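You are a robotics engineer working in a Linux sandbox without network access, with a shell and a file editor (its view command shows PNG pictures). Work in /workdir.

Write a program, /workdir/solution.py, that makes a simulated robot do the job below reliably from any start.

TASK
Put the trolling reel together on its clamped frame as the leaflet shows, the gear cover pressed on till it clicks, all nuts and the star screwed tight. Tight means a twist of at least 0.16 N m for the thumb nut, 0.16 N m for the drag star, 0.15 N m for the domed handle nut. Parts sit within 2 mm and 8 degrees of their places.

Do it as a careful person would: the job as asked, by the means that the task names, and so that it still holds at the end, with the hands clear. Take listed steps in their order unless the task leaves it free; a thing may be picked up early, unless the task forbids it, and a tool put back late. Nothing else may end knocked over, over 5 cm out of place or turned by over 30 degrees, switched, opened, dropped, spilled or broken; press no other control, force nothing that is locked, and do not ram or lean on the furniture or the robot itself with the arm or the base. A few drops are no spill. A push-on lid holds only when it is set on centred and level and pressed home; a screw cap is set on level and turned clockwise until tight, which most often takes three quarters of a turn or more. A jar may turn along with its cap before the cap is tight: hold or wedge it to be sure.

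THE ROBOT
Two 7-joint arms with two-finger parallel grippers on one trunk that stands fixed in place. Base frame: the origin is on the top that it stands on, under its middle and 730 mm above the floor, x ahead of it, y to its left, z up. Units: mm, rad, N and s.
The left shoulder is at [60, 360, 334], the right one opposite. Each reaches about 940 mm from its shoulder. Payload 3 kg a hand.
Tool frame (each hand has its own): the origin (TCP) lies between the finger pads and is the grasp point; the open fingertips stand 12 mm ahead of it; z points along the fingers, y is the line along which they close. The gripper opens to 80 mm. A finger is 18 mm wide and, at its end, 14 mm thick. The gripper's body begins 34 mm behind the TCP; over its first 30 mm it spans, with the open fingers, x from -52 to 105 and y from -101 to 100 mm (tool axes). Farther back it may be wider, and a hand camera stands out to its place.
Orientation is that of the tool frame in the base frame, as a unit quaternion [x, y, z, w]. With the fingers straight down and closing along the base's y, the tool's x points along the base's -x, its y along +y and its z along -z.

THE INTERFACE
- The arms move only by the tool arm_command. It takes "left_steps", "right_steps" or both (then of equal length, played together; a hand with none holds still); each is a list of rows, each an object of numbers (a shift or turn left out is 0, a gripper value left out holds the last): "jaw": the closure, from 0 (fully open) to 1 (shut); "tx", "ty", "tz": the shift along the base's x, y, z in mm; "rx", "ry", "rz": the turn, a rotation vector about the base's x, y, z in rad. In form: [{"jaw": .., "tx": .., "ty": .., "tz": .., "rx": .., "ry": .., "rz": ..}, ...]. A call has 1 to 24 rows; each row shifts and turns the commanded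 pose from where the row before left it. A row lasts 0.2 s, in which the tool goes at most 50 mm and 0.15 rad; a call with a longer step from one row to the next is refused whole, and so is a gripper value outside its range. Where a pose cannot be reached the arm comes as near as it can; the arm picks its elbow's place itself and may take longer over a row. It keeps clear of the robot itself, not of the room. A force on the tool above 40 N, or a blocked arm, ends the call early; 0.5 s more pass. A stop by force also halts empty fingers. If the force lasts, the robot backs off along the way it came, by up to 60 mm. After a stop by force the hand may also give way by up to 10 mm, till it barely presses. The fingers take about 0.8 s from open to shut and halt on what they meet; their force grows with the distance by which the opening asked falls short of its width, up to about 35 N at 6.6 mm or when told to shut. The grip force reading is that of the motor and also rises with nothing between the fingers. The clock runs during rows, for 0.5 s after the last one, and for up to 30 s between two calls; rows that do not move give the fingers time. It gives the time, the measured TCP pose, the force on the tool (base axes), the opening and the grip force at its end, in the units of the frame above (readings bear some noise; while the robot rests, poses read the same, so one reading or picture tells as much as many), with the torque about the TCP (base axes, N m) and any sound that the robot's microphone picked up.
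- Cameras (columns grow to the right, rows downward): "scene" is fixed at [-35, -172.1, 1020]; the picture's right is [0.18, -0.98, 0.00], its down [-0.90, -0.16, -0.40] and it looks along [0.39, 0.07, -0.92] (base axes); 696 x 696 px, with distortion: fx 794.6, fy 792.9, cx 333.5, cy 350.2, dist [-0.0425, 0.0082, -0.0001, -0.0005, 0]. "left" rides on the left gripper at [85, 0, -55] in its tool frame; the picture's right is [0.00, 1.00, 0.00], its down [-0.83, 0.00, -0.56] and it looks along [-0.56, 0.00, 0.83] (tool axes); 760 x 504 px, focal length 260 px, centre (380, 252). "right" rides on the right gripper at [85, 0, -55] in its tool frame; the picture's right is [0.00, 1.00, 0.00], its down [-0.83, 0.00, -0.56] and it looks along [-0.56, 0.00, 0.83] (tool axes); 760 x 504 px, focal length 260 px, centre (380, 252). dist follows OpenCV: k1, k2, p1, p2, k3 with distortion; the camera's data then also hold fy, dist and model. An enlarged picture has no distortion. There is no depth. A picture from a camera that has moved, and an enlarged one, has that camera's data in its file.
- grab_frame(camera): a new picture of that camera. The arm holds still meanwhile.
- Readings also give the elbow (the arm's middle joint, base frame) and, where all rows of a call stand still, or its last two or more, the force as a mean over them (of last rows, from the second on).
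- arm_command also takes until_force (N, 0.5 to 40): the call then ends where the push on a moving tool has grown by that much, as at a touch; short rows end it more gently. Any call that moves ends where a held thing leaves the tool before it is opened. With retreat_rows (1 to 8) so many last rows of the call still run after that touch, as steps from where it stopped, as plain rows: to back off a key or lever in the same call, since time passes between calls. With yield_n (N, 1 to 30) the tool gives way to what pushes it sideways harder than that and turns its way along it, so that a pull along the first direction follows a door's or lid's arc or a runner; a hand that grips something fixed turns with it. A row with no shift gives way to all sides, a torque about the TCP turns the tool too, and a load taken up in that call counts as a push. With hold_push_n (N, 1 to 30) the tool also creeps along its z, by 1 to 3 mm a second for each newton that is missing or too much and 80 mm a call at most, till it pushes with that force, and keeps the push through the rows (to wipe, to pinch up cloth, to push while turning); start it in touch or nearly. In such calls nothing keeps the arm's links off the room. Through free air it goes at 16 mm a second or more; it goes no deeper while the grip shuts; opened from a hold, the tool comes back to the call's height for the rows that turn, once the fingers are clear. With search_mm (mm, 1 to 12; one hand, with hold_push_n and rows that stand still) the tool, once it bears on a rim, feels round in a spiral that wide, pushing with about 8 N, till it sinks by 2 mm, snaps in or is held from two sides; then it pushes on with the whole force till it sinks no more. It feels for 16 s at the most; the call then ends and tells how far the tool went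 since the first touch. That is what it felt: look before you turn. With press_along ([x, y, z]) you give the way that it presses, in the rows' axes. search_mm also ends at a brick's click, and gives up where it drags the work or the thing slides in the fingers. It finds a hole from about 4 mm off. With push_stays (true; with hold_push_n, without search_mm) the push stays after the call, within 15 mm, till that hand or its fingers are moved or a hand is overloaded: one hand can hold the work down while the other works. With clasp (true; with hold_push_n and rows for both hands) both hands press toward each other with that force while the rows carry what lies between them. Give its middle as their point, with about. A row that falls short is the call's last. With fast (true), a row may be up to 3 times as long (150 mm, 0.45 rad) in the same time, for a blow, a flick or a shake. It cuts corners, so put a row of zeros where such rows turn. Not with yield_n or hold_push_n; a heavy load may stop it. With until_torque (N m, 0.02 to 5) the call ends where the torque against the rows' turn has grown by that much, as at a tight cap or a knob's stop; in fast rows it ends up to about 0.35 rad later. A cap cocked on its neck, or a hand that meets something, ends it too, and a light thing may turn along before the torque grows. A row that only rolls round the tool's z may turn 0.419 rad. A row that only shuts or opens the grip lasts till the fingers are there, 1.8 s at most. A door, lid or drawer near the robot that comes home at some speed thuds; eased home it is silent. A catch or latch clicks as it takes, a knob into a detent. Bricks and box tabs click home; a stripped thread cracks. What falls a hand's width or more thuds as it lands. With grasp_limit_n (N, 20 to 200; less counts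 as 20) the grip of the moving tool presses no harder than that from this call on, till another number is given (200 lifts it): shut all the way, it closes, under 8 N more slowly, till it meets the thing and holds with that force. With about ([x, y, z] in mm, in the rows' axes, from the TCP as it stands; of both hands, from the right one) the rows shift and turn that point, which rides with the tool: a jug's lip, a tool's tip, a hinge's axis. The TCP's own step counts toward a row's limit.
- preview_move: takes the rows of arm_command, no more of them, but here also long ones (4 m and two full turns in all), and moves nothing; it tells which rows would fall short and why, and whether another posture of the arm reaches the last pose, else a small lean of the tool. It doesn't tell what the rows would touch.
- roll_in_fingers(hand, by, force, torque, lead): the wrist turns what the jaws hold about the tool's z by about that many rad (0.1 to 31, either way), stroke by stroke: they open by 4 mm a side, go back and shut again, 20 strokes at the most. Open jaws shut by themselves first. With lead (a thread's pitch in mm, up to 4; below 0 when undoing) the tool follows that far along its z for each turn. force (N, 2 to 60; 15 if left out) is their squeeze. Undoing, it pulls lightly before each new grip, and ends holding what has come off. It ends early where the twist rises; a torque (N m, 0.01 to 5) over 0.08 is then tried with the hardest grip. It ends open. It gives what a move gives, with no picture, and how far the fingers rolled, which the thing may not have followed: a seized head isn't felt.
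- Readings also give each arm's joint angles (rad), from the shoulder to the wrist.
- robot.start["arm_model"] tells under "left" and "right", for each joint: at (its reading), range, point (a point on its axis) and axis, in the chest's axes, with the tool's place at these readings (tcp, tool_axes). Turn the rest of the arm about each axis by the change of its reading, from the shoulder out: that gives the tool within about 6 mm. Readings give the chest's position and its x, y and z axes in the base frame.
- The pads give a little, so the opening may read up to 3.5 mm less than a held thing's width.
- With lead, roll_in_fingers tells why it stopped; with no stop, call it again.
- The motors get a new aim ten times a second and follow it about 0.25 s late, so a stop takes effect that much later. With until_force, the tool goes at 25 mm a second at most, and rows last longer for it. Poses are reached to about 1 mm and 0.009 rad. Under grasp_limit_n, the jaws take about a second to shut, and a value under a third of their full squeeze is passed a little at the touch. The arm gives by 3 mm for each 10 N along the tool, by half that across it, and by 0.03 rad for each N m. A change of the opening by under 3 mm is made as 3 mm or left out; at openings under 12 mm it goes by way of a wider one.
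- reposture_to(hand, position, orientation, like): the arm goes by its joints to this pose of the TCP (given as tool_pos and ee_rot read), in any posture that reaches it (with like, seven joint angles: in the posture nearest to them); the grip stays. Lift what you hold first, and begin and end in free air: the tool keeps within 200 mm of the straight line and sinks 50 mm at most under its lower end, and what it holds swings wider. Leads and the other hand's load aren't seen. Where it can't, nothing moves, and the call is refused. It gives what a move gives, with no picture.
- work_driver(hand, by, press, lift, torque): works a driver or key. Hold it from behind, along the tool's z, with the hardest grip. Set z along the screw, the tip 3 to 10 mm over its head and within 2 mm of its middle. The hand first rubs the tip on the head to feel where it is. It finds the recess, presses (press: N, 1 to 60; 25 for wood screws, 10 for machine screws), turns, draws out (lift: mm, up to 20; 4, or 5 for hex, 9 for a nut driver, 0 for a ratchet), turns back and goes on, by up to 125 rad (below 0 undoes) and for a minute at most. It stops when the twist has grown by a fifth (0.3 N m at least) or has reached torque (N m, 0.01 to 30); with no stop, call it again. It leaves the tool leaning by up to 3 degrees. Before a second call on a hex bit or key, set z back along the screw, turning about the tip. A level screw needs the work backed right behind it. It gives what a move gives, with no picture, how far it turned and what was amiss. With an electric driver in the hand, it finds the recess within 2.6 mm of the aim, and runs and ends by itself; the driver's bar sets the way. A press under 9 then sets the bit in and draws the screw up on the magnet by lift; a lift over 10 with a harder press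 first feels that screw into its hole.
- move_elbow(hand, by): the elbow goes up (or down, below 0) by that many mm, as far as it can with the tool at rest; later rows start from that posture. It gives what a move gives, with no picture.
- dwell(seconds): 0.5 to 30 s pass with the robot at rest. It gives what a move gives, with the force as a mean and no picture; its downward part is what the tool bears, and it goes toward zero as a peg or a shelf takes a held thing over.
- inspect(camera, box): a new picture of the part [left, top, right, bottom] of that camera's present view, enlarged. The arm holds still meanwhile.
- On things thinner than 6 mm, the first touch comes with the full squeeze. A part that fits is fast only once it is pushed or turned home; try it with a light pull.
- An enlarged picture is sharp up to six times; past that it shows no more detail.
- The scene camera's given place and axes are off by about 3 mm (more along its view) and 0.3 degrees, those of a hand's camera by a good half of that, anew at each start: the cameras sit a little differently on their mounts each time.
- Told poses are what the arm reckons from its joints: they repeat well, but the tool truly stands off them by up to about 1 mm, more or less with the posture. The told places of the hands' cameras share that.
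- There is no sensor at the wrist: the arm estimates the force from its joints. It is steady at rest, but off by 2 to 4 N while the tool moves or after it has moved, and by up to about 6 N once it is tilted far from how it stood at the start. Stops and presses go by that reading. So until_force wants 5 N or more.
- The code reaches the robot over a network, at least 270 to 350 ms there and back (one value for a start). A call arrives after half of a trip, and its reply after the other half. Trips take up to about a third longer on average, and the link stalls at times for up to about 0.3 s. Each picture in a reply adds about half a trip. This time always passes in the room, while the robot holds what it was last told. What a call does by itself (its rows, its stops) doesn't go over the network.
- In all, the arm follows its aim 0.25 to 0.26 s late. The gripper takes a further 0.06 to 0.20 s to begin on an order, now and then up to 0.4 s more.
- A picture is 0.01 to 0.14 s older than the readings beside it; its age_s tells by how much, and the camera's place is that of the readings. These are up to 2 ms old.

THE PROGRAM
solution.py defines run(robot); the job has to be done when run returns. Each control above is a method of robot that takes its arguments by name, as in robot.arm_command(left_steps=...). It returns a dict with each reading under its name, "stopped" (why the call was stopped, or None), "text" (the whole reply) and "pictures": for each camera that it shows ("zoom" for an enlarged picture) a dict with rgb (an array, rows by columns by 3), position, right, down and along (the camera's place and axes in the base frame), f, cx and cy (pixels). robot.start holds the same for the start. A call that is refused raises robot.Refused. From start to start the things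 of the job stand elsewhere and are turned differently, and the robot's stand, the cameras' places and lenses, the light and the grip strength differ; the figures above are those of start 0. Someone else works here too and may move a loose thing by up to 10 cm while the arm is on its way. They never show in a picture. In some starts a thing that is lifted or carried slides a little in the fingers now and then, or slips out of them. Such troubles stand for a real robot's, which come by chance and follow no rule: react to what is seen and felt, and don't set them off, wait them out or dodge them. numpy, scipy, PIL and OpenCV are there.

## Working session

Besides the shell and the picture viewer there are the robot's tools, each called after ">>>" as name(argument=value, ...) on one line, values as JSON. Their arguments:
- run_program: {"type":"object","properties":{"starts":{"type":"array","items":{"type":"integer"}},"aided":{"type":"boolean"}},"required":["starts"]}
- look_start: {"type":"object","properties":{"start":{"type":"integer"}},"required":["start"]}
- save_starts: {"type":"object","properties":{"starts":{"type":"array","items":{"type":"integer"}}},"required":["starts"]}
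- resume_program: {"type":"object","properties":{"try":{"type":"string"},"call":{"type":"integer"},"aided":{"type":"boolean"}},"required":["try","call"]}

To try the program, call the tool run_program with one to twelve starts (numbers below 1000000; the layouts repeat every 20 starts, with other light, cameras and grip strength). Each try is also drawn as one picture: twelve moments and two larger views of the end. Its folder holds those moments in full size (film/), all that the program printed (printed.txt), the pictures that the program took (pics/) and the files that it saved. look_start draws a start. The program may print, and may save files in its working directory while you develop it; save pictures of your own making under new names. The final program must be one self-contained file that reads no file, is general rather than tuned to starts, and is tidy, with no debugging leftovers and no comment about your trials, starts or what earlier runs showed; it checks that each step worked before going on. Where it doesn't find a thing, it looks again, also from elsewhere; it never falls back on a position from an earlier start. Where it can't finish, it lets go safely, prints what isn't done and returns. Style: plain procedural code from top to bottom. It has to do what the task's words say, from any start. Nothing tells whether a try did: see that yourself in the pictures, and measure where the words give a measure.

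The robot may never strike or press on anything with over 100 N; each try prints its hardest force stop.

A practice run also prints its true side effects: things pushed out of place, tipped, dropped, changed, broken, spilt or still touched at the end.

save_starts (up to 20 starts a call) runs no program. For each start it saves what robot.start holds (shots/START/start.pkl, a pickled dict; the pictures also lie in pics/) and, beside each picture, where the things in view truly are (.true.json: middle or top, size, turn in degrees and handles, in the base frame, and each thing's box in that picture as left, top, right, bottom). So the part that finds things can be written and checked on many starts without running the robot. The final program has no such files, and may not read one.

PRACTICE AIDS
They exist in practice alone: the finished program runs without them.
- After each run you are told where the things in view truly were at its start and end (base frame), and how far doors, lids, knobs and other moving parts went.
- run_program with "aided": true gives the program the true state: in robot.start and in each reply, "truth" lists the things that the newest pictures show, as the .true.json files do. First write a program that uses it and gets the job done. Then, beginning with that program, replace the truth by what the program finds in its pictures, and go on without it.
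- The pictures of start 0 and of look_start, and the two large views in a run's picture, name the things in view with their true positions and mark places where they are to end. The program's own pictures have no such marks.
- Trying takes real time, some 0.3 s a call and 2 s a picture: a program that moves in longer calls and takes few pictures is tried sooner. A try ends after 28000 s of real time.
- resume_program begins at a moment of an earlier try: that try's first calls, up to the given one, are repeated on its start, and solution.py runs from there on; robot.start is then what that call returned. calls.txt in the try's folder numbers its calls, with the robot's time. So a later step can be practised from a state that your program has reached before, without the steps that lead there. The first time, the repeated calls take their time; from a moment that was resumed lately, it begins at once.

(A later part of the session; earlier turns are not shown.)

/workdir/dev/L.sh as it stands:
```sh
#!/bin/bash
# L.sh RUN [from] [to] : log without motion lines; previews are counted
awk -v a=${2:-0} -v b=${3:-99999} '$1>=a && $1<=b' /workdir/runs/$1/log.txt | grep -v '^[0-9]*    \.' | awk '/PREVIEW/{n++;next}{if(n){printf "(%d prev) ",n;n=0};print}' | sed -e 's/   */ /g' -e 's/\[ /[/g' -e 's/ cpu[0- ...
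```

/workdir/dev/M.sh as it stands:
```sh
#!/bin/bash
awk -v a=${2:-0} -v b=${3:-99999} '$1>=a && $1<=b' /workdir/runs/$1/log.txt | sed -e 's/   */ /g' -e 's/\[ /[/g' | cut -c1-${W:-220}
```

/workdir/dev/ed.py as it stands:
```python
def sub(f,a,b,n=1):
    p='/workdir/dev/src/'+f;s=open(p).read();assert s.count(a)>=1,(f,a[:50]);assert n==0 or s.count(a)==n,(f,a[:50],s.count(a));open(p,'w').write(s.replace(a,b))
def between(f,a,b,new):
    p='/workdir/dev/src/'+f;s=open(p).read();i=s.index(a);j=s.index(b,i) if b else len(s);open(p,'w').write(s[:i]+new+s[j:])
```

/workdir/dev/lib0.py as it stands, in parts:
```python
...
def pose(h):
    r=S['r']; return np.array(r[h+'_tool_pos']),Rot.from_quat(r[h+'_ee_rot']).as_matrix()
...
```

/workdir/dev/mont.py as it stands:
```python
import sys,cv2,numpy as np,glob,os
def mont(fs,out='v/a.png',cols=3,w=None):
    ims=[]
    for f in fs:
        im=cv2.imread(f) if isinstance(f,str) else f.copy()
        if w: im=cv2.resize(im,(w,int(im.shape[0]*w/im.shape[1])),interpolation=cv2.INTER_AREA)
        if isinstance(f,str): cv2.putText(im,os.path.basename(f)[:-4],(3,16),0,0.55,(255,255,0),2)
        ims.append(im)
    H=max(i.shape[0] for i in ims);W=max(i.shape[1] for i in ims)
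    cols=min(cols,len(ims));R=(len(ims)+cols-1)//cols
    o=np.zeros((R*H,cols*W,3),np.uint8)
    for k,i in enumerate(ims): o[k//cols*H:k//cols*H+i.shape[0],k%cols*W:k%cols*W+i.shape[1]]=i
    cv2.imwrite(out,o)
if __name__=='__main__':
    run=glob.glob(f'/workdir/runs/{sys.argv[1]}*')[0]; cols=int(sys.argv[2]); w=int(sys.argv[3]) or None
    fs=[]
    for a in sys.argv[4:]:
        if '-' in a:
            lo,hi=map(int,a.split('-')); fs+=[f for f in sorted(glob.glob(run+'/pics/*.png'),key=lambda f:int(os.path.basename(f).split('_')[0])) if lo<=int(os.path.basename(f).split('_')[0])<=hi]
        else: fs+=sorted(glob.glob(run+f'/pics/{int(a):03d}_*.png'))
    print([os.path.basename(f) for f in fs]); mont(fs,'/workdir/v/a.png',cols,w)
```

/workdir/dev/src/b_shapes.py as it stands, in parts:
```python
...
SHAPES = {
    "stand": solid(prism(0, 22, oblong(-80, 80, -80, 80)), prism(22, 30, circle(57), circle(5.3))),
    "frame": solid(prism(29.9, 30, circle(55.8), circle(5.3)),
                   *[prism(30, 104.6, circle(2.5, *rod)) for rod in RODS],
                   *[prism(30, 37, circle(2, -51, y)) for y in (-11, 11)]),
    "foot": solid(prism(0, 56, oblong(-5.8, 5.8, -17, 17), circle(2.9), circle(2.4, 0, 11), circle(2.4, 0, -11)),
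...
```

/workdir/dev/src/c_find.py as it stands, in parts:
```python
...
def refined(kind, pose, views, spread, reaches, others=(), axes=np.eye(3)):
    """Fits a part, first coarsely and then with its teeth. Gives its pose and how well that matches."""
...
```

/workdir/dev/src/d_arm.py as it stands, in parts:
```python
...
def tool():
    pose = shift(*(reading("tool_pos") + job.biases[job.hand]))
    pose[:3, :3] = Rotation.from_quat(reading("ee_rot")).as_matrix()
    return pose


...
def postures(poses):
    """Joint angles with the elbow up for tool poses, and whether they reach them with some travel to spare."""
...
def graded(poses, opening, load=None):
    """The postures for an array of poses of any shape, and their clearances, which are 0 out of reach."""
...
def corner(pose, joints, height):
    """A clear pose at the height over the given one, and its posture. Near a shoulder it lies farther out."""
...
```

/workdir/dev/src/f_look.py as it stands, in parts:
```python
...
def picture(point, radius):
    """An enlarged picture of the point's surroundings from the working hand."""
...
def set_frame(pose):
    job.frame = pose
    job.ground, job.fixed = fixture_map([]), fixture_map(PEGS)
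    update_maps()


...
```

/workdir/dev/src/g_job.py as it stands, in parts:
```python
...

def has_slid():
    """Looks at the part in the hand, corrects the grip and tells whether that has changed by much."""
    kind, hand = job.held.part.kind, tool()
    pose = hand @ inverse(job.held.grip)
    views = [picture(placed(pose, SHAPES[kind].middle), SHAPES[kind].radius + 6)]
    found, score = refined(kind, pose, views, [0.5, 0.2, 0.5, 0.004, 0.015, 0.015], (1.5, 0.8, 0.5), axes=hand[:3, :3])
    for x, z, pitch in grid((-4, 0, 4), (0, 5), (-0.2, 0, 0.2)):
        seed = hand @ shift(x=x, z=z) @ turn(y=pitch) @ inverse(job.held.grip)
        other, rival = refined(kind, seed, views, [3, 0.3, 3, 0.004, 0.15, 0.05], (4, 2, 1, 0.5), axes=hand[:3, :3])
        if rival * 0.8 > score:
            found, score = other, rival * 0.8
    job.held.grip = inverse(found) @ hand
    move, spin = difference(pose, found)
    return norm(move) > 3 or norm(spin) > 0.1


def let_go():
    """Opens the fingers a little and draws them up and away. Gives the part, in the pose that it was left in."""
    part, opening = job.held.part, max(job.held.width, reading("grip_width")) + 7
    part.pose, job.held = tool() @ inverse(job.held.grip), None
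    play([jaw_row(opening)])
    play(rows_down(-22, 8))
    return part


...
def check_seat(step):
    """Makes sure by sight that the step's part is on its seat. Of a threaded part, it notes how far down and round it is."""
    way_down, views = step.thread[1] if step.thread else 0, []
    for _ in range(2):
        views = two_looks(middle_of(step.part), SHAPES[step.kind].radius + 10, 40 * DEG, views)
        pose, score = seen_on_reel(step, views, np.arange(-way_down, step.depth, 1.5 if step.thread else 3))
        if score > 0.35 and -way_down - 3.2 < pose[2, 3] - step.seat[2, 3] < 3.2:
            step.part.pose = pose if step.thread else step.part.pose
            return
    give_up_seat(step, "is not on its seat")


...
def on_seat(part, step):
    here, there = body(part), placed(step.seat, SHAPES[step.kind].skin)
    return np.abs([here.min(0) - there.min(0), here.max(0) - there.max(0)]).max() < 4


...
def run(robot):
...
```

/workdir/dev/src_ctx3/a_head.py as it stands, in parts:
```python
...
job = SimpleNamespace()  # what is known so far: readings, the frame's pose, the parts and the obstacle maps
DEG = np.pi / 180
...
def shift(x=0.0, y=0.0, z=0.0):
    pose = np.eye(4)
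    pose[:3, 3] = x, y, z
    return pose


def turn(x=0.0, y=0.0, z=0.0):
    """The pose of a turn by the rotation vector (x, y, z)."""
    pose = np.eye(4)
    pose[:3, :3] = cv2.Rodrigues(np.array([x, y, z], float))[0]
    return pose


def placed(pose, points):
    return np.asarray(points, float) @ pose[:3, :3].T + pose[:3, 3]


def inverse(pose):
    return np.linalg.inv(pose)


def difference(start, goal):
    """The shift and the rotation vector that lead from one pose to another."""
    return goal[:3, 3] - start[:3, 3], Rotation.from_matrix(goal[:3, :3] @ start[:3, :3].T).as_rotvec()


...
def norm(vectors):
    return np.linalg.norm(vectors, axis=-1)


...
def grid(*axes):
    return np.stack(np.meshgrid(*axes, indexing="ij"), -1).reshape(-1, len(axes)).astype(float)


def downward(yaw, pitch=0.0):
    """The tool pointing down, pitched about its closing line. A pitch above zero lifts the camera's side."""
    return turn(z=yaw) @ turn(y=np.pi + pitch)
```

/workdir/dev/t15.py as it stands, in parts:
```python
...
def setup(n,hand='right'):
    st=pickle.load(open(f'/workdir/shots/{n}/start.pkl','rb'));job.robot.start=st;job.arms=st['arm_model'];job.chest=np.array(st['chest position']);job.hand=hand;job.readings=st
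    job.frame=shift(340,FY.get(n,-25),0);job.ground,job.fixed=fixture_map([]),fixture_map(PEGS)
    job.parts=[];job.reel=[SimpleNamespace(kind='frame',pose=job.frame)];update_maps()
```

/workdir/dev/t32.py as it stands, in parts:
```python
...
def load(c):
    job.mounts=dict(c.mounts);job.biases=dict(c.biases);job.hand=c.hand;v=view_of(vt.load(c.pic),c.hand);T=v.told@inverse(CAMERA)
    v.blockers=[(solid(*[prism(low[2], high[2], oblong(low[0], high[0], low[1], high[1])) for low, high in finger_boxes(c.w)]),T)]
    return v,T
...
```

```bash
cd /workdir; python3 - <<'E'
import sys;sys.path.insert(0,'dev')
from ed import *
between('g_job.py','def has_slid():','def let_go():','''def has_slid():
    """Looks at the part in the hand, corrects the grip and tells whether that has changed by much."""
    kind, hand, held = job.held.part.kind, tool(), inverse(job.held.grip)
    views = [picture(placed(hand @ held, SHAPES[kind].middle), SHAPES[kind].radius + 6)]
    snug = [refined(kind, hand @ shift(z / 4, y, z) @ held, views, [0.5, 0.7, 0.8, 0.015, 0.015, 0.015], (1.5, 0.8, 0.5), axes=hand[:3, :3])
            for y, z in grid((0, -1, 1), (0, -1.3, 1.3))]
    slid = [refined(kind, hand @ shift(x, y, z) @ turn(y=pitch) @ held, views, [3, 1, 3, 0.08, 0.15, 0.08], (4, 2, 1, 0.5), axes=hand[:3, :3])
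            for x, y, z, pitch in grid((-5, 0, 5), (-1, 1), (0, 5), (-0.5, -0.25, 0, 0.25, 0.5))]
    found = max(snug + [(pose, 0.8 * score) for pose, score in slid], key=lambda pair: pair[1])[0]
    job.held.grip = inverse(found) @ hand
    move, spin = difference(hand @ held, found)
    return norm(move) > 3 or norm(spin) > 0.1


''')
sub('g_job.py','if score > 0.35 and -way_down - 3.2 < pose[2, 3] - step.seat[2, 3] < 3.2:','if score > 0.5 and -way_down - 2.3 < pose[2, 3] - step.seat[2, 3] < 2.3:')
sub('g_job.py',"here.max(0) - there.max(0)]).max() < 4","here.max(0) - there.max(0)]).max() < 3")
E
cat dev/ed.py; for s in 60 61 63 68 71 76; do echo "== $s"; W=175 dev/L.sh 028_start$s | grep -E "SETBACK|NONE|make_room|hunt|set_aside" | sed -e 's/do_step do_step.//' -e 's/TRUTH.*//' | head -24; done
```

```text
def sub(f,a,b,n=1):
    p='/workdir/dev/src/'+f;s=open(p).read();assert s.count(a)>=1,(f,a[:50]);assert n==0 or s.count(a)==n,(f,a[:50],s.count(a));open(p,'w').write(s.replace(a,b))
def between(f,a,b,new):
    p='/workdir/dev/src/'+f;s=open(p).read();i=s.index(a);j=s.index(b,i) if b else len(s);open(p,'w').write(s[:i]+new+s[j:])
== 60
498 plan_for thumb nut NONE
575 plan_for thumb nut NONE
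811 plan_for thumb nut NONE
873 plan_for thumb nut NONE
1130 plan_for thumb nut NONE
1212 plan_for thumb nut NONE
1283 set_aside handle [428.2 -196.4 10.5] y14.9 t0.0
1283 make_room thumb nut
1283 plan_for thumb nut NONE
1358 plan_for thumb nut NONE
1437 set_aside domed nut [157.6 193.9 -0.4] y45.1 t0.0
1437 make_room thumb nut
1437 plan_for thumb nut NONE
1517 plan_for thumb nut NONE
1517 SETBACK bring/make_room : the hand cannot get at the thumb nut
2232 plan_for cover NONE
2265 plan_for cover NONE
2265 SETBACK bring/make_room : the hand cannot get at the cover
2314 plan_for cover NONE
2376 set_aside cover [242.5 160.3 8.1] y135.1 t0.0
2760 SETBACK bring/<genexpr>/fetch/take/take/travel/travel/route : there is no clear way for the hand
(12 prev) 2811 SETBACK bring/<genexpr>/fetch/put_on/travel/travel/route : there is no clear way for the hand
2828 set_aside domed nut [217.8 154.2 7.5] y-0.1 t0.0
== 61
457 SETBACK bring/<genexpr>/fetch/put_on/travel/travel : the hand was stopped: stopped in row 3 (right hand): the held thing left the tool; the commanded pose 
471 hunt head plate at[389.8 -90.2 161.7] True [427.8 -152.4 50.2]up1.0 0.60 
1436 plan_for steel washer NONE
1436 SETBACK bring/make_room : the hand cannot get at the steel washer
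1634 SETBACK bring/<genexpr>/fetch/take/take : the cover has moved
1650 SETBACK bring/<genexpr>/fetch/examine : the cover is not where it was seen
1824 SETBACK bring/<genexpr>/fetch/put_on/travel/travel : the hand was stopped: stopped in row 1 (left hand): the held thing left the tool; the commanded pose 
1860 hunt star at[330. -261.6 54.4] True [330.9 -262. 18.8]up1.0 0.82 
2146 set_aside handle [160.6 -45.3 0.9] y29.9 t0.0
2264 SETBACK bring/<genexpr>/fetch/put_on/travel/travel/route : there is no clear way for the hand
2286 set_aside handle [170.6 -25.7 -1.8] y-44.8 t0.0
== 63
1248 SETBACK bring/<genexpr>/fetch/take/take : the fingers met something on their way down to the main gear
(4 prev) 1382 SETBACK bring/<genexpr>/fetch/put_on/travel/travel/route : there is no clear way for the hand
1402 set_aside pinion [219.7 -46.6 8.6] y14.7 t0.0
1536 plan_for steel washer NONE
1536 SETBACK bring/make_room : the hand cannot get at the steel washer
2105 SETBACK bring/<genexpr>/fetch/set_aside/travel/travel : the hand was stopped: stopped in row 5 (right hand): the held thing left the tool; the commanded p
2122 hunt handle at[411.2 -415.9 97.1] True [386.1 -465.8 16.9]up-0.0 0.49 
2182 set_aside handle [410.6 -415.9 9.8] y105.0 t0.0
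== 68
552 SETBACK bring/<genexpr>/fetch/take/take/travel/travel/route : there is no clear way for the hand
583 SETBACK bring/<genexpr>/fetch/take/take/travel/travel/route : there is no clear way for the hand
614 SETBACK bring/<genexpr>/fetch/take/take/travel/travel/route : there is no clear way for the hand
644 SETBACK bring/<genexpr>/fetch/take/take/travel/travel/route : there is no clear way for the hand
674 SETBACK bring/<genexpr>/fetch/take/take/travel/travel/route : there is no clear way for the hand
706 SETBACK bring/<genexpr>/fetch/take/take/travel/travel/route : there is no clear way for the hand
735 SETBACK bring/<genexpr>/fetch/take/take/travel/travel/route : there is no clear way for the hand
767 SETBACK bring/<genexpr>/fetch/take/take/travel/travel/route : there is no clear way for the hand
798 SETBACK bring/<genexpr>/fetch/take/take/travel/travel/route : there is no clear way for the hand
842 SETBACK bring/<genexpr>/fetch/examine : the thumb nut is not where it was seen
1645 SETBACK bring/<genexpr>/fetch/put_on/travel/travel : the hand was stopped: stopped in row 4 (left hand): the held thing left the tool; the commanded pose 
1683 hunt main gear at[362.2 -288.8 129.2] True [348.1 -320.6 13.2]up1.0 0.59 
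2148 set_aside cover [422.7 -197.3 7.7] y-165.1 t0.0
2535 set_aside handle [411. -215.7 9.3] y120.1 t0.0
== 71
196 set_aside foot [143.4 136.1 5.3] y74.9 t90.0
241 set_aside foot [149.9 191.3 5.6] y-90.1 t90.0
317 set_aside foot [248.7 -301.9 7.3] y-120.1 t0.0
343 SETBACK bring/<genexpr>/fetch/take/take/travel/travel : the hand was stopped: stopped in row 3 (left hand): the force on the tool passed its limit at 40 N 
== 76
693 plan_for thumb nut NONE
735 plan_for thumb nut NONE
980 plan_for thumb nut NONE
1022 plan_for thumb nut NONE
1087 set_aside cover [438.7 -195.1 7.2] y0.1 t0.0
1087 make_room thumb nut
1673 set_aside sleeve [170. 174.5 -3. ] y120.0 t0.0
2102 set_aside handle [410.9 -214.6 9.2] y119.8 t0.0
```

```bash
cd /workdir; W=180 dev/L.sh 028_start61 1395 1530 | cut -c1-170; echo; W=180 dev/L.sh 028_start63 1500 1600| cut -c1-170; echo; W=190 dev/M.sh 028_start71 310 362
```

```text
1402 seen_on_reel black washer off[0.5 0.5 0.2] [370.8 -26.4 106.2] y-14.9 t0.3 s0.90 next0.66 o37 black drag washer[370.0, -25.0, 108.0]y-104.0t0;
1402 do_step DONE black washer real2590
1402 == STEP 11 steel washer call 651
1402 plan_for steel washer right yaw30 pitch0 open46 cost7.1 spotNone
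1436 examine steel washer [374.3 160.1 6.5] y-1.3 t0.1 up1.0  o38
1436 plan_for steel washer NONE
1436 SETBACK do_step do_step/bring/make_room : the hand cannot get at the steel washer
1441 recover lost[]
1473 survey star(330,-262)0.58 handle(239,-49)0.48 steel(374,159)0.57 sleeve(276,-271)0.58 cover(120,-98)0.46 domed(171,-178)0.42
1473 TRUTH
1473 plan_for steel washer right yaw345 pitch0 open46 cost6.5 spotNone
1491 examine steel washer [373.7 160.3 7.8] y-2.1 t0.1 up1.0  o39
1491 plan_for steel washer right yaw330 pitch0 open46 cost5.7 spotNone
1507 take steel washer hover0.80 all0.82 d[-0.1 -0.1 -0.2] w30.7/32.0
1513 has_slid steel washer False d[-0.6 -0.2 -0.2] r[-0.1 -2.1 -0. ] tight0.84 loose0.89 d[-3.7 -0.2 2.1] r[-0. -4.9 -0.4] o40

1502 has_slid black washer False d[-0. 0.3 0.2] r[0. -0.6 -0. ] tight0.83 loose0.83 d[-0.2 0.3 0.3] r[0. -0.8 -0. ] o39
1519 seen_on_reel black washer off[0. 0. 0.3] [370.2 -226.2 106.3] y15.7 t0.4 s0.97 next0.74 o40 black drag washer[370.0, -225.0, 108.0]y-75.0t0;
1519 do_step DONE black washer real2470
1519 == STEP 11 steel washer call 709
1519 plan_for steel washer left yaw45 pitch0 open46 cost6.0 spotNone
1536 examine steel washer [279. -34.1 6.6] y-0.1 t0.1 up1.0  o41
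1536 plan_for steel washer NONE
1536 SETBACK do_step do_step/bring/make_room : the hand cannot get at the steel washer
1540 recover lost[]
1585 survey handle(225,-486)0.70 sleeve(205,-553)0.83 cover(222,-198)0.63 star(330,-461)0.66 steel(279,-35)0.62 domed(129,-485)0.62
1585 TRUTH
1585 plan_for steel washer left yaw225 pitch0 open46 cost7.5 spotNone

310 . l arm [253.6 -293.4 78.1] y-120.0 t45.4 F [-2.6 -1.7 3. ] Tz-0.02 w 33.5 q3 0.62 q7 -2.06 
314 . l arm until_for=6 [253.6 -294.4 63.1] y-120.0 t45.4 F [-2. -0.2 6.1] Tz-0.03 w 33.5 q3 0.63 q7 -2.09 stopped in row 14 (left hand): UF; ~ now lies on the row's line, as far along as t
316 . l arm [253.6 -294.4 63.1] y-120.0 t45.4 F [-2. -0.3 5.5] Tz-0.03 w 40.6 q3 0.63 q7 -2.09 
317 . l arm [253.6 -294.1 84.7] y-120.0 t45.3 F [-1.7 -2.3 3.8] Tz-0.19 w 40.6 q3 0.62 q7 -2.04 
317 set_aside foot [248.7 -301.9 7.3] y-120.1 t0.0 cpu0.8
317 plan_for foot left yaw270 pitch-10 open26 cost5.3 spotNone cpu2.2
322 . l arm [253.6 -294.2 84.6] y-120.0 t45.4 F [-1.7 -2.2 3.9] Tz-0.17 w 79.6 q3 0.63 q7 -2.04 
327 . l arm [251.7 -224.8 128.1] y89.9 t0.0 F [-1.6 0.5 0.2] Tz-0.12 w 79.6 q3 0.36 q7 -3.29 
332 . l arm [250.5 -297.5 101.2] y150.5 t0.2 F [0.1 0.7 1.6] Tz0.10 w 79.6 q3 0.72 q7 -1.99 
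334 . l mov [250.7 -297.3 101.2] y150.2 t0.2 F [0.1 0.5 1.7] Tz0.07 w 79.6 q3 0.72 q7 -1.99 left OOR: row 1
334 examine foot [249.4 -302.3 7.5] y-120.2 t0.1 up1.0 {'foot': 0.89} o7 reel foot[251.0, -296.0, 36.0]y-30.0t180; cpu3.6
334 plan_for foot left yaw270 pitch-10 open26 cost5.3 spotNone cpu2.2
342 . l arm [250.7 -297.3 101.1] y150.2 t0.2 F [0.1 0.6 1.8] Tz0.08 w 25.9 q3 0.72 q7 -1.99 
343 . l arm [249.1 -288.2 77.7] y150.2 t5.4 F [-0.7 0.6 1.3] Tz0.07 w 25.9 q3 0.90 q7 -1.94 stopped in row 3 (left hand): the force on the tool passed its limit at 40 N (the readings are fro
343 SETBACK do_step do_step/bring/<genexpr>/fetch/take/take/travel/travel : the hand was stopped: stopped in row 3 (left hand): the force on the tool passed its limit at 40 N (the readings a
345 . l arm [248.9 -287.8 101.9] y150.2 t5.4 F [-0.6 -0.3 0.4] Tz-0.14 w 25.9 q3 0.93 q7 -1.94 
345 recover lost[] cpu0.0
345 plan_for foot left yaw0 pitch-10 open48 cost5.8 spotNone cpu2.0
345 PREVIEW l [252.1 -225.6 128.1] y90.0 t0.0 left hand would fall short: row 11 (row 11: the arm would meet the other arm; short by 191.0 mm and 0.0 rad; another posture of the arm reaches 
351 . l arm [249. -287.9 110.2] y150.1 t5.3 F [0.1 -0.7 1.1] Tz-0.06 w 79.9 q3 0.96 q7 -1.93 
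354 . l arm [251.6 -226. 128.4] y89.8 t0.2 F [-1.5 -2. 0.3] Tz-0.04 w 79.9 q3 1.16 q7 -2.85 
356 . l mov [252.9 -225.9 128.4] y90.2 t0.4 F [-0.8 -1. 0.4] Tz0.00 w 79.9 q3 0.29 q7 -3.32 left OOR: row 1
```

```bash
cd /workdir; W=170 dev/M.sh 028_start68 520 560 | grep -v "^5[0-3][0-9] \." | head -12;  W=170 dev/M.sh 028_start68 583 583; W=170 dev/L.sh 028_start68 780 960; echo; W=170 dev/M.sh 028_start60 2745 2812 | uniq -w 25 | tail -18 | cut -c1-200;  echo; W=170 dev/M.sh 028_start61 2255 2266; echo;  W=220 dev/M.sh 028_start63 1372 1383 | uniq -w 25; echo; W=170 dev/M.sh 028_start63 1236 1249
```

```text
545 . l arm [188.2 -195.5 110.7] y-0.5 t0.1 F [0. -0.5 -0.8] Tz-0.13 w 80.0 q3 0.70 q7 1.71 
548 . l arm [235. -264.5 109.8] y-29.9 t44.9 F [-1.4 0.4 0.3] Tz-0.16 w 80.0 q3 0.86 q7 0.87 
551 . l mov [235.6 -264.5 109.9] y-29.7 t44.7 F [-1.2 0.5 0.4] Tz-0.18 w 80.0 q3 0.86 q7 0.87 left OOR: row 1
552 . l arm [235.6 -265. 48.1] y-29.8 t45.2 F [-1.7 0.9 -0.4] Tz-0.08 w 80.0 q3 0.81 q7 0.82 
552 examine thumb nut [114.2 -194.9 -0.6] y-4.3 t0.0 up1.0 {'thumb nut': 0.76, 'pinion': 0.48, 'sleeve': 0.46, 'domed nut': 0.67} o16 cpu13.4
552 plan_for thumb nut left yaw30 pitch10 open36 cost5.4 spotNone cpu1.8
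552 SETBACK do_step do_step/bring/<genexpr>/fetch/take/take/travel/travel/route : there is no clear way for the hand
583 . l arm [234.8 -264.6 48.6] y-29.7 t45.3 F [-1.4 -0.2 -1.1] Tz-0.10 w 80.0 q3 0.81 q7 0.83 
583 examine thumb nut [114.2 -195. 0.1] y2.3 t0.0 up1.0 {'thumb nut': 0.76, 'pinion': 0.46, 'sleeve': 0.44, 'domed nut': 0.68} o17 cpu7.7
583 plan_for thumb nut left yaw105 pitch10 open36 cost6.0 spotNone cpu1.9
583 SETBACK do_step do_step/bring/<genexpr>/fetch/take/take/travel/travel/route : there is no clear way for the hand
780 recover lost[]
780 plan_for thumb nut left yaw210 pitch-10 open36 cost15.4 spotNone
798 examine thumb nut [114.2 -194.9 -0.1] y-0.3 t0.0 up1.0  o24
798 plan_for thumb nut left yaw210 pitch-10 open36 cost15.4 spotNone
798 SETBACK do_step do_step/bring/<genexpr>/fetch/take/take/travel/travel/route : there is no clear way for the hand
811 recover lost[]
811 plan_for thumb nut right yaw75 pitch38 open36 cost17.1 spotNone
842 best thumb nut [83.6 -176. -0. ] y0.0 t0.1 0.06 o25
842 SETBACK do_step do_step/bring/<genexpr>/fetch/examine : the thumb nut is not where it was seen
849 recover lost[]
886 survey handle(219,-140)0.66 cover(333,-165)0.69 star(331,-260)0.68 pinion(403,226)0.80 steel(294,139)0.66 domed(193,-45)0.67 thumb(221,4)0.68 sleeve(117,-65)0.67 thum
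886 TRUTH
886 plan_for thumb nut left yaw210 pitch20 open36 cost8.9 spotNone
933 examine thumb nut [221. 4.3 -0.5] y1.8 t0.0 up1.0  o26
933 plan_for thumb nut left yaw210 pitch20 open36 cost9.3 spotNone
959 take thumb nut hover0.67 all0.71 d[-0.2 0.1 0.3] w21.1/21.4

2771 recover lost[] cpu0.1
2771 plan_for domed nut right yaw120 pitch-10 open36 cost5.4 spotNone cpu2.2
2778 . r arm [230.6 194.8 82.1] y-0.0 t0.1 F [-0.9 3.1 1.3] Tz0.09 w 80.0 q3 0.40 q7 1.53 
2778 PREVIEW r [138.9 204.9 83.3] y150.0 t15.0 right hand would fall short: row 13 (row 13: the arm would meet the other arm; short by 317.0 mm and 0.017 rad; another pos
2789 . r arm [138.7 205.1 84.2] y150.2 t14.8 F [0.6 4. 2. ] Tz0.18 w 80.0 q3 1.00 q7 -0.74 
2791 . r mov [139.2 205.4 83.8] y150.0 t15.2 F [0.5 3.3 1.6] Tz0.11 w 80.0 q3 0.47 q7 -1.36 right OOR: row 1
2791 examine domed nut [157.2 194.4 -2.1] y7.9 t0.0 up1.0 {'domed nut': 0.77, 'thumb nut': 0.64, 'pinion': 0.49, 'sleeve': 0.45} o74 cpu10.7
2791 plan_for domed nut right yaw150 pitch-10 open36 cost5.1 spotNone cpu1.9
2800 . r arm [139. 205.3 83.6] y150.0 t15.1 F [0.6 3.1 1.6] Tz0.12 w 36.3 q3 0.47 q7 -1.36 
2802 . r arm [157.2 193.5 40.6] y158.1 t9.9 F [0.3 3. 1.5] Tz0.29 w 36.3 q3 0.37 q7 -1.40 
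2803 . r arm [159.1 194.2 41.9] y157.9 t9.9 F [1.1 3.3 1.9] Tz0.16 w 36.3 q3 0.37 q7 -1.40 
2804 . r arm [157.8 194. 42.1] y158.0 t9.9 F [1. 3.7 2.6] Tz0.16 w 36.3 q3 0.37 q7 -1.40 
2807 . r arm until_for=7 [159.1 193.9 13. ] y158.0 t9.9 F [0.1 3.6 2.6] Tz0.18 w 36.3 q3 0.35 q7 -1.39 
2809 . r arm [159. 193.8 12.9] y158.0 t9.9 F [-0.1 3.2 2.8] Tz0.18 w 20.8 q3 0.35 q7 -1.39 
2811 . r arm until_for=20 [158.7 193.6 39.9] y157.9 t9.9 F [-0.1 3.6 1.4] Tz-0.02 w 20.8 q3 0.36 q7 -1.41 
2811 take domed nut hover0.69 all0.71 d[0.1 -0. 0.9] w20.8/21.4 cpu0.2
2811 PREVIEW r [369.3 -27.5 180.1] y135.0 t10.0 right hand would fall short: row 1 (row 1: the arm would meet the other arm; short by 31.0 mm and 0.0 rad; another posture
2811 SETBACK do_step do_step/bring/<genexpr>/fetch/put_on/travel/travel/route : there is no clear way for the hand

2256 . r arm [160. -44.9 53. ] y-60.5 t10.0 F [-0.1 0.7 -2.2] Tz-0.05 w 29.8 q3 0.79 q7 -3.30 
2258 . r arm [160. -45. 53.] y-60.7 t9.9 F [-0.1 0.9 -2.2] Tz-0.09 w 29.8 q3 0.79 q7 -3.29 
2261 . r arm until_for=7 [160.2 -44.8 14.2] y-61.3 t10.1 F [-1.5 0.1 0.1] Tz0.05 w 29.8 q3 0.59 q7 -3.05 
2262 . r arm [160.3 -44.8 14.3] y-61.3 t10.1 F [-1.5 0. 0.2] Tz0.04 w 15.0 q3 0.59 q7 -3.05 
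2264 . r arm until_for=20 [160.1 -45.1 52.5] y-61.3 t10.1 F [-2.6 -0.1 -2. ] Tz-0.06 w 15.0 q3 0.78 q7 -3.27 
2264 take handle hover0.78 all0.76 d[0. 0.1 0.1] w15.0/16.0 cpu2.8
2264 SETBACK do_step do_step/bring/<genexpr>/fetch/put_on/travel/travel/route : there is no clear way for the hand

1372 . l arm [219.7 -94.9 112.2] y59.9 t44.8 F [0.5 -0.1 -0.1] Tz0.15 w 29.7 q3 0.89 q7 0.59 
1374 . l arm [161.2 -200.7 112.2] y27.8 t20.1 F [1.1 1.3 1.1] Tz0.13 w 29.7 q3 0.45 q7 1.49 
1375 . l arm [151.4 -212.8 41.3] y27.9 t20.2 F [2.5 0.4 -0.1] Tz0.13 w 29.7 q3 0.41 q7 1.49 
1377 . l arm [152.1 -213.7 41.5] y27.9 t20.2 F [0.3 -0.5 -0.6] Tz0.20 w 29.7 q3 0.41 q7 1.49 
1379 . l arm until_for=7 [152.5 -213. 16.5] y27.9 t19.7 F [0.6 0.1 0.2] Tz0.24 w 29.7 q3 0.39 q7 1.48 
1381 . l arm [152.5 -213. 16.6] y27.9 t19.7 F [0.6 0. 0.4] Tz0.22 w 14.7 q3 0.39 q7 1.48 
1382 . l arm until_for=20 [152.3 -212.8 40.7] y27.9 t19.7 F [1.6 0. -1.9] Tz0.07 w 14.7 q3 0.40 q7 1.49 
1382 take pinion hover1.01 all0.89 d[0.1 -0. 0.1] w14.7/16.4 cpu0.5
1382 PREVIEW l [338. -227.5 139.3] y-149.9 t20.0 left hand would fall short: row 1, 2, 3, 4, 5, 6, 7, 8, 9, 10, 11, 12, 13, 14, 15 (row 1: the arm would meet the other arm; short by 130.0 mm and 0.0 rad; another posture 
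1382 SETBACK do_step do_step/bring/<genexpr>/fetch/put_on/travel/travel/route : there is no clear way for the hand

1241 . r arm [342.5 -573.6 150.5] y-89.8 t15.0 F [-2.7 -0.1 -0.1] Tz-0.19 w 57.7 q3 0.35 q7 1.36 
1243 . r arm [331.5 -548.2 150.5] y-43.1 t9.8 F [0.7 -0.4 2.1] Tz-0.06 w 57.7 q3 0.01 q7 0.10 
1245 . r arm [330.7 -549.5 52. ] y-43.8 t10.3 F [-1. -0.3 2.1] Tz-0.19 w 57.7 q3 0.01 q7 0.07 
1246 . r arm [330.9 -548.1 53.2] y-37.0 t9.9 F [-0.3 0.2 1.8] Tz-0.09 w 57.7 q3 0.00 q7 0.02 
1248 . r arm until_for=7 [330.7 -548. 48.5] y-37.4 t9.4 F [-0.5 -0.1 1.1] Tz-0.14 w 57.7 q3 -0.01 q7 0.04 stopped in row 3 (right hand): UF; ~ now lies on the row's line,
1248 best main gear [330.2 -547.8 13.8] y7.9 t0.0 0.65 o29
1248 SETBACK do_step do_step/bring/<genexpr>/fetch/take/take : the fingers met something on their way down to the main gear
```

```bash
cd /workdir/dev; cat t15.py | head -40; cat mock.py | head -60; grep -h PREVIEW ../runs/028*/log.txt | grep -oP '\(row \d+: \K[^;]*;[^;]*;.{0,60}' | sed -e 's/short by.*rad//' | sort | uniq -c | sort -rn | head; python3 -c "
import pickle;d=pickle.load(open('/workdir/shots/6/start.pkl','rb'));import numpy as np;np.set_printoptions(precision=2,suppress=True)
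for h in ('left','right'): print({k:np.array(v) for k,v in d['arm_model'][h].items() if k in('range','point')})" | tr -s ' ' | tr '\n' ' '
```

```text
from V import *
import pickle
def setup(n,hand='right'):
    st=pickle.load(open(f'/workdir/shots/{n}/start.pkl','rb'));job.robot.start=st;job.arms=st['arm_model'];job.chest=np.array(st['chest position']);job.hand=hand;job.readings=st
    job.frame=shift(340,FY.get(n,-25),0);job.ground,job.fixed=fixture_map([]),fixture_map(PEGS)
    job.parts=[];job.reel=[SimpleNamespace(kind='frame',pose=job.frame)];update_maps()
"""kinematic stand-in for the robot: rows are followed exactly"""
import pickle,json,numpy as np,importlib.util,sys,glob
from scipy.spatial.transform import Rotation as Rot
def module(path='/workdir/solution.py'):
    sp=importlib.util.spec_from_file_location('sol',path);m=importlib.util.module_from_spec(sp);sp.loader.exec_module(m);return m
def truth(n):
    T={}
    for f in glob.glob(f'/workdir/shots/{n}/pics/*.true.json'):
        d=json.load(open(f)); d=d if isinstance(d,list) else d.get('things',d)
        for t in d: T[(t['name'],tuple(t['centre']))]=t
    return list(T.values())
class Mock:
    class Refused(Exception): pass
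    def __init__(s,n,m):
        s.start=pickle.load(open(f'/workdir/shots/{n}/start.pkl','rb'));s.start['truth']=truth(n);s.r=dict(s.start);s.m=m;s.calls=0
    def arm_command(s,**k):
        r=s.r=dict(s.r);s.calls+=1
        for h in('left','right'):
            rows=k.get(h+'_steps')
            if not rows: continue
            assert len(rows)<=24
            p=np.array(r[h+'_tool_pos'],float);R=Rot.from_quat(r[h+'_ee_rot'])
            for w in rows:
                d=np.array([w.get(a,0) for a in('tx','ty','tz')]);v=np.array([w.get(a,0) for a in('rx','ry','rz')])
                assert np.linalg.norm(d)<=50 and np.linalg.norm(v)<=.419
                p+=d;R=Rot.from_rotvec(v)*R
                if 'jaw' in w: r[h+'_grip_width']=80*(1-w['jaw'])
            r[h+'_tool_pos']=p;r[h+'_ee_rot']=R.as_quat();r['clock']=round(r['clock']+.2*len(rows)+.8,1)
            s.m.job.readings=r;r[h+'_joint angles']=s.m.postures([s.m.tool()])[0][0]
        return r
    def reposture_to(s,hand,position,orientation,like):
        r=s.r=dict(s.r);s.calls+=1;r['clock']=round(r['clock']+1+np.abs(like-r[hand+'_joint angles']).max()/.7,1)
        r[hand+'_tool_pos']=position;r[hand+'_ee_rot']=orientation;r[hand+'_joint angles']=like;return r
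    def inspect(s,**k): return {}
    def grab_frame(s,**k): return s.start
if __name__=='__main__':
    for n in sys.argv[1:]:
        m=module();m.run(Mock(int(n),m))
    211 the arm would meet the other arm; ; no clear posture reaches the last pose from here; it does w
     46 the arm would meet the other arm; ; another posture of the arm reaches the last pose)
     26 the arm would meet the other arm; ; no clear posture reaches the last pose from here)
     14 the arm would meet the robot's body; ; no clear posture reaches the last pose from here; it does w
     10 the arm would meet the robot's body; ; another posture of the arm reaches the last pose)
      3 the arm would meet the other arm; ; another posture of the arm reaches the last p
      2 the arm would meet the other arm; ; another posture of the arm reaches the la
{'range': array([[-2.86, 2.86],  [-1.73, 1.73],  [-2.86, 2.86],  [ 0.1 , 3.04],  [-2.86, 2.86],  [-0.58, 3.12],  [-3.65, 2.08]]), 'point': array([[ 60. , 360. , 0. ],  [ 60. , 360. , 0. ],  [143.3, 298.3, 298.5],  [202.6, 247.7, 271.5],  [496.8, -1.9, 197.8],  [496.8, -1.9, 197.8],  [563.6, -59.2, 90.8]])} {'range': array([[-2.86, 2.86],  [-1.73, 1.73],  [-2.86, 2.86],  [ 0.1 , 3.04],  [-2.86, 2.86],  [-0.58, 3.12],  [-3.65, 2.08]]), 'point': array([[ 60. , -360. , 0. ],  [ 60. , -360. , 0. ],  [ 54.9, -243. , 293.5],  [ 56.4, -319.6, 324.1],  [ 66.1, -691.4, 197.9],  [ 66.1, -691.4, 197.9],  [ 68.6, -779.4, 90.9]])} 
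```

```bash
cd /workdir/dev; cat > t34.py <<'E'
from t15 import *
import V
from scipy.spatial.transform import Rotation
def state(run,n,hand):
    s=int(run.split('start')[1]);setup(s%20,hand)
    d=pickle.load(open(sorted(glob.glob(f'/workdir/runs/{run}/state{n:02d}_*.pkl'))[0],'rb'));vars(job).update(d['job']);job.steps=d['steps'];job.hand=hand;job.unseen=0;job.held=None;set_frame(job.frame);job.failures=[]
def at(p,yaw,pitch,w):
    T=shift(*p)@downward(yaw*DEG,pitch*DEG);j,r=postures(T)
    job.readings={job.hand+'_tool_pos':T[:3,3]-job.biases[job.hand],job.hand+'_ee_rot':Rotation.from_matrix(T[:3,:3]).as_quat(),job.hand+'_joint angles':j[0],job.hand+'_grip_width':w};print('nominal',j.round(2),r,graded(T[None],w)[1]);return T
if __name__=='__main__':
    state('028_start68',5,'left');T=at((235.6,-265,48.1),-29.8,45,80)
    for h in (60,100,140,200,300):
        c=corner(T,postures(T)[0][0],h);print(h,c[0][:3,3],c[1].round(2))
    G=shift(114,-195,40)@downward(30*DEG,10*DEG)
    for h in (60,100,140,200,300):
        c=corner(G,postures(G)[0][0],h);print(h,c[0][:3,3],c[1].round(2))
    state('028_start61',15,'right');T=at((160.1,-45.1,52.5),-61.3,10,15);T=at((160.1,-45.1,52.5),-61.3,-10,15)
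    for h in (60,100,140,200,300):
        c=corner(T,postures(T)[0][0],h);print(h,c[0][:3,3],c[1].round(2))
E
export OMP_NUM_THREADS=1; python3 t34.py;  W=170 ./L.sh 028_start61 2200 2265
```

```text
nominal [[ 1.16  1.16 -0.    0.98  0.44  1.67  0.53]] [ True] [16.]
60 [ 235.6 -265.    60. ] [1.16 1.13 0.   0.99 0.44 1.68 0.53]
100 [ 235.6 -265.   100. ] [1.15 1.06 0.   1.03 0.44 1.72 0.55]
140 [ 235.6 -265.   140. ] [1.15 0.99 0.   1.04 0.44 1.77 0.57]
200 [ 235.6 -265.   200. ] [1.15 0.92 0.   1.02 0.45 1.85 0.61]
300 [ 235.6 -265.   300. ] [ 1.14  0.88 -0.    0.84  0.48  2.05  0.7 ]
60 [ 114. -195.   60.] [ 1.47  0.49 -0.    2.21  0.41  0.4   1.62]
100 [ 114. -195.  100.] [ 1.46  0.39 -0.    2.23  0.35  0.47  1.67]
140 [ 118.67 -180.74  140.  ] [1.44 0.27 0.   2.28 0.32 0.54 1.7 ]
200 [ 129.55 -147.48  200.  ] [1.41 0.07 0.   2.38 0.27 0.65 1.72]
300 [ 129.55 -147.48  300.  ] [ 1.39 -0.1   0.    2.29  0.21  0.9   1.79]
nominal [[ 1.46  0.18 -0.    2.8   1.43  0.1   1.11]] [False] [0.]
nominal [[ 1.24  0.15  0.    2.82 -0.42  0.32 -3.56]] [ True] [8.]
60 [155.56 -59.4   60.  ] [ 1.24  0.09 -0.    2.87 -0.42  0.32 -3.57]
100 [160.1 -45.1  52.5] [ 1.24  0.15  0.    2.82 -0.42  0.32 -3.56]
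140 [160.1 -45.1  52.5] [ 1.24  0.15  0.    2.82 -0.42  0.32 -3.56]
200 [160.1 -45.1  52.5] [ 1.24  0.15  0.    2.82 -0.42  0.32 -3.56]
300 [160.1 -45.1  52.5] [ 1.24  0.15  0.    2.82 -0.42  0.32 -3.56]
2210 examine handle [160.3 -45.7 1.2] y29.6 t0.0 up1.0  o59
2210 plan_for handle right yaw90 pitch10 open30 cost6.5 spotNone
2241 examine handle [160.5 -45.7 0.7] y29.2 t0.1 up1.0  o60
2241 plan_for handle right yaw270 pitch-10 open30 cost5.4 spotNone
2264 take handle hover0.78 all0.76 d[0. 0.1 0.1] w15.0/16.0
2264 SETBACK do_step do_step/bring/<genexpr>/fetch/put_on/travel/travel/route : there is no clear way for the hand
```

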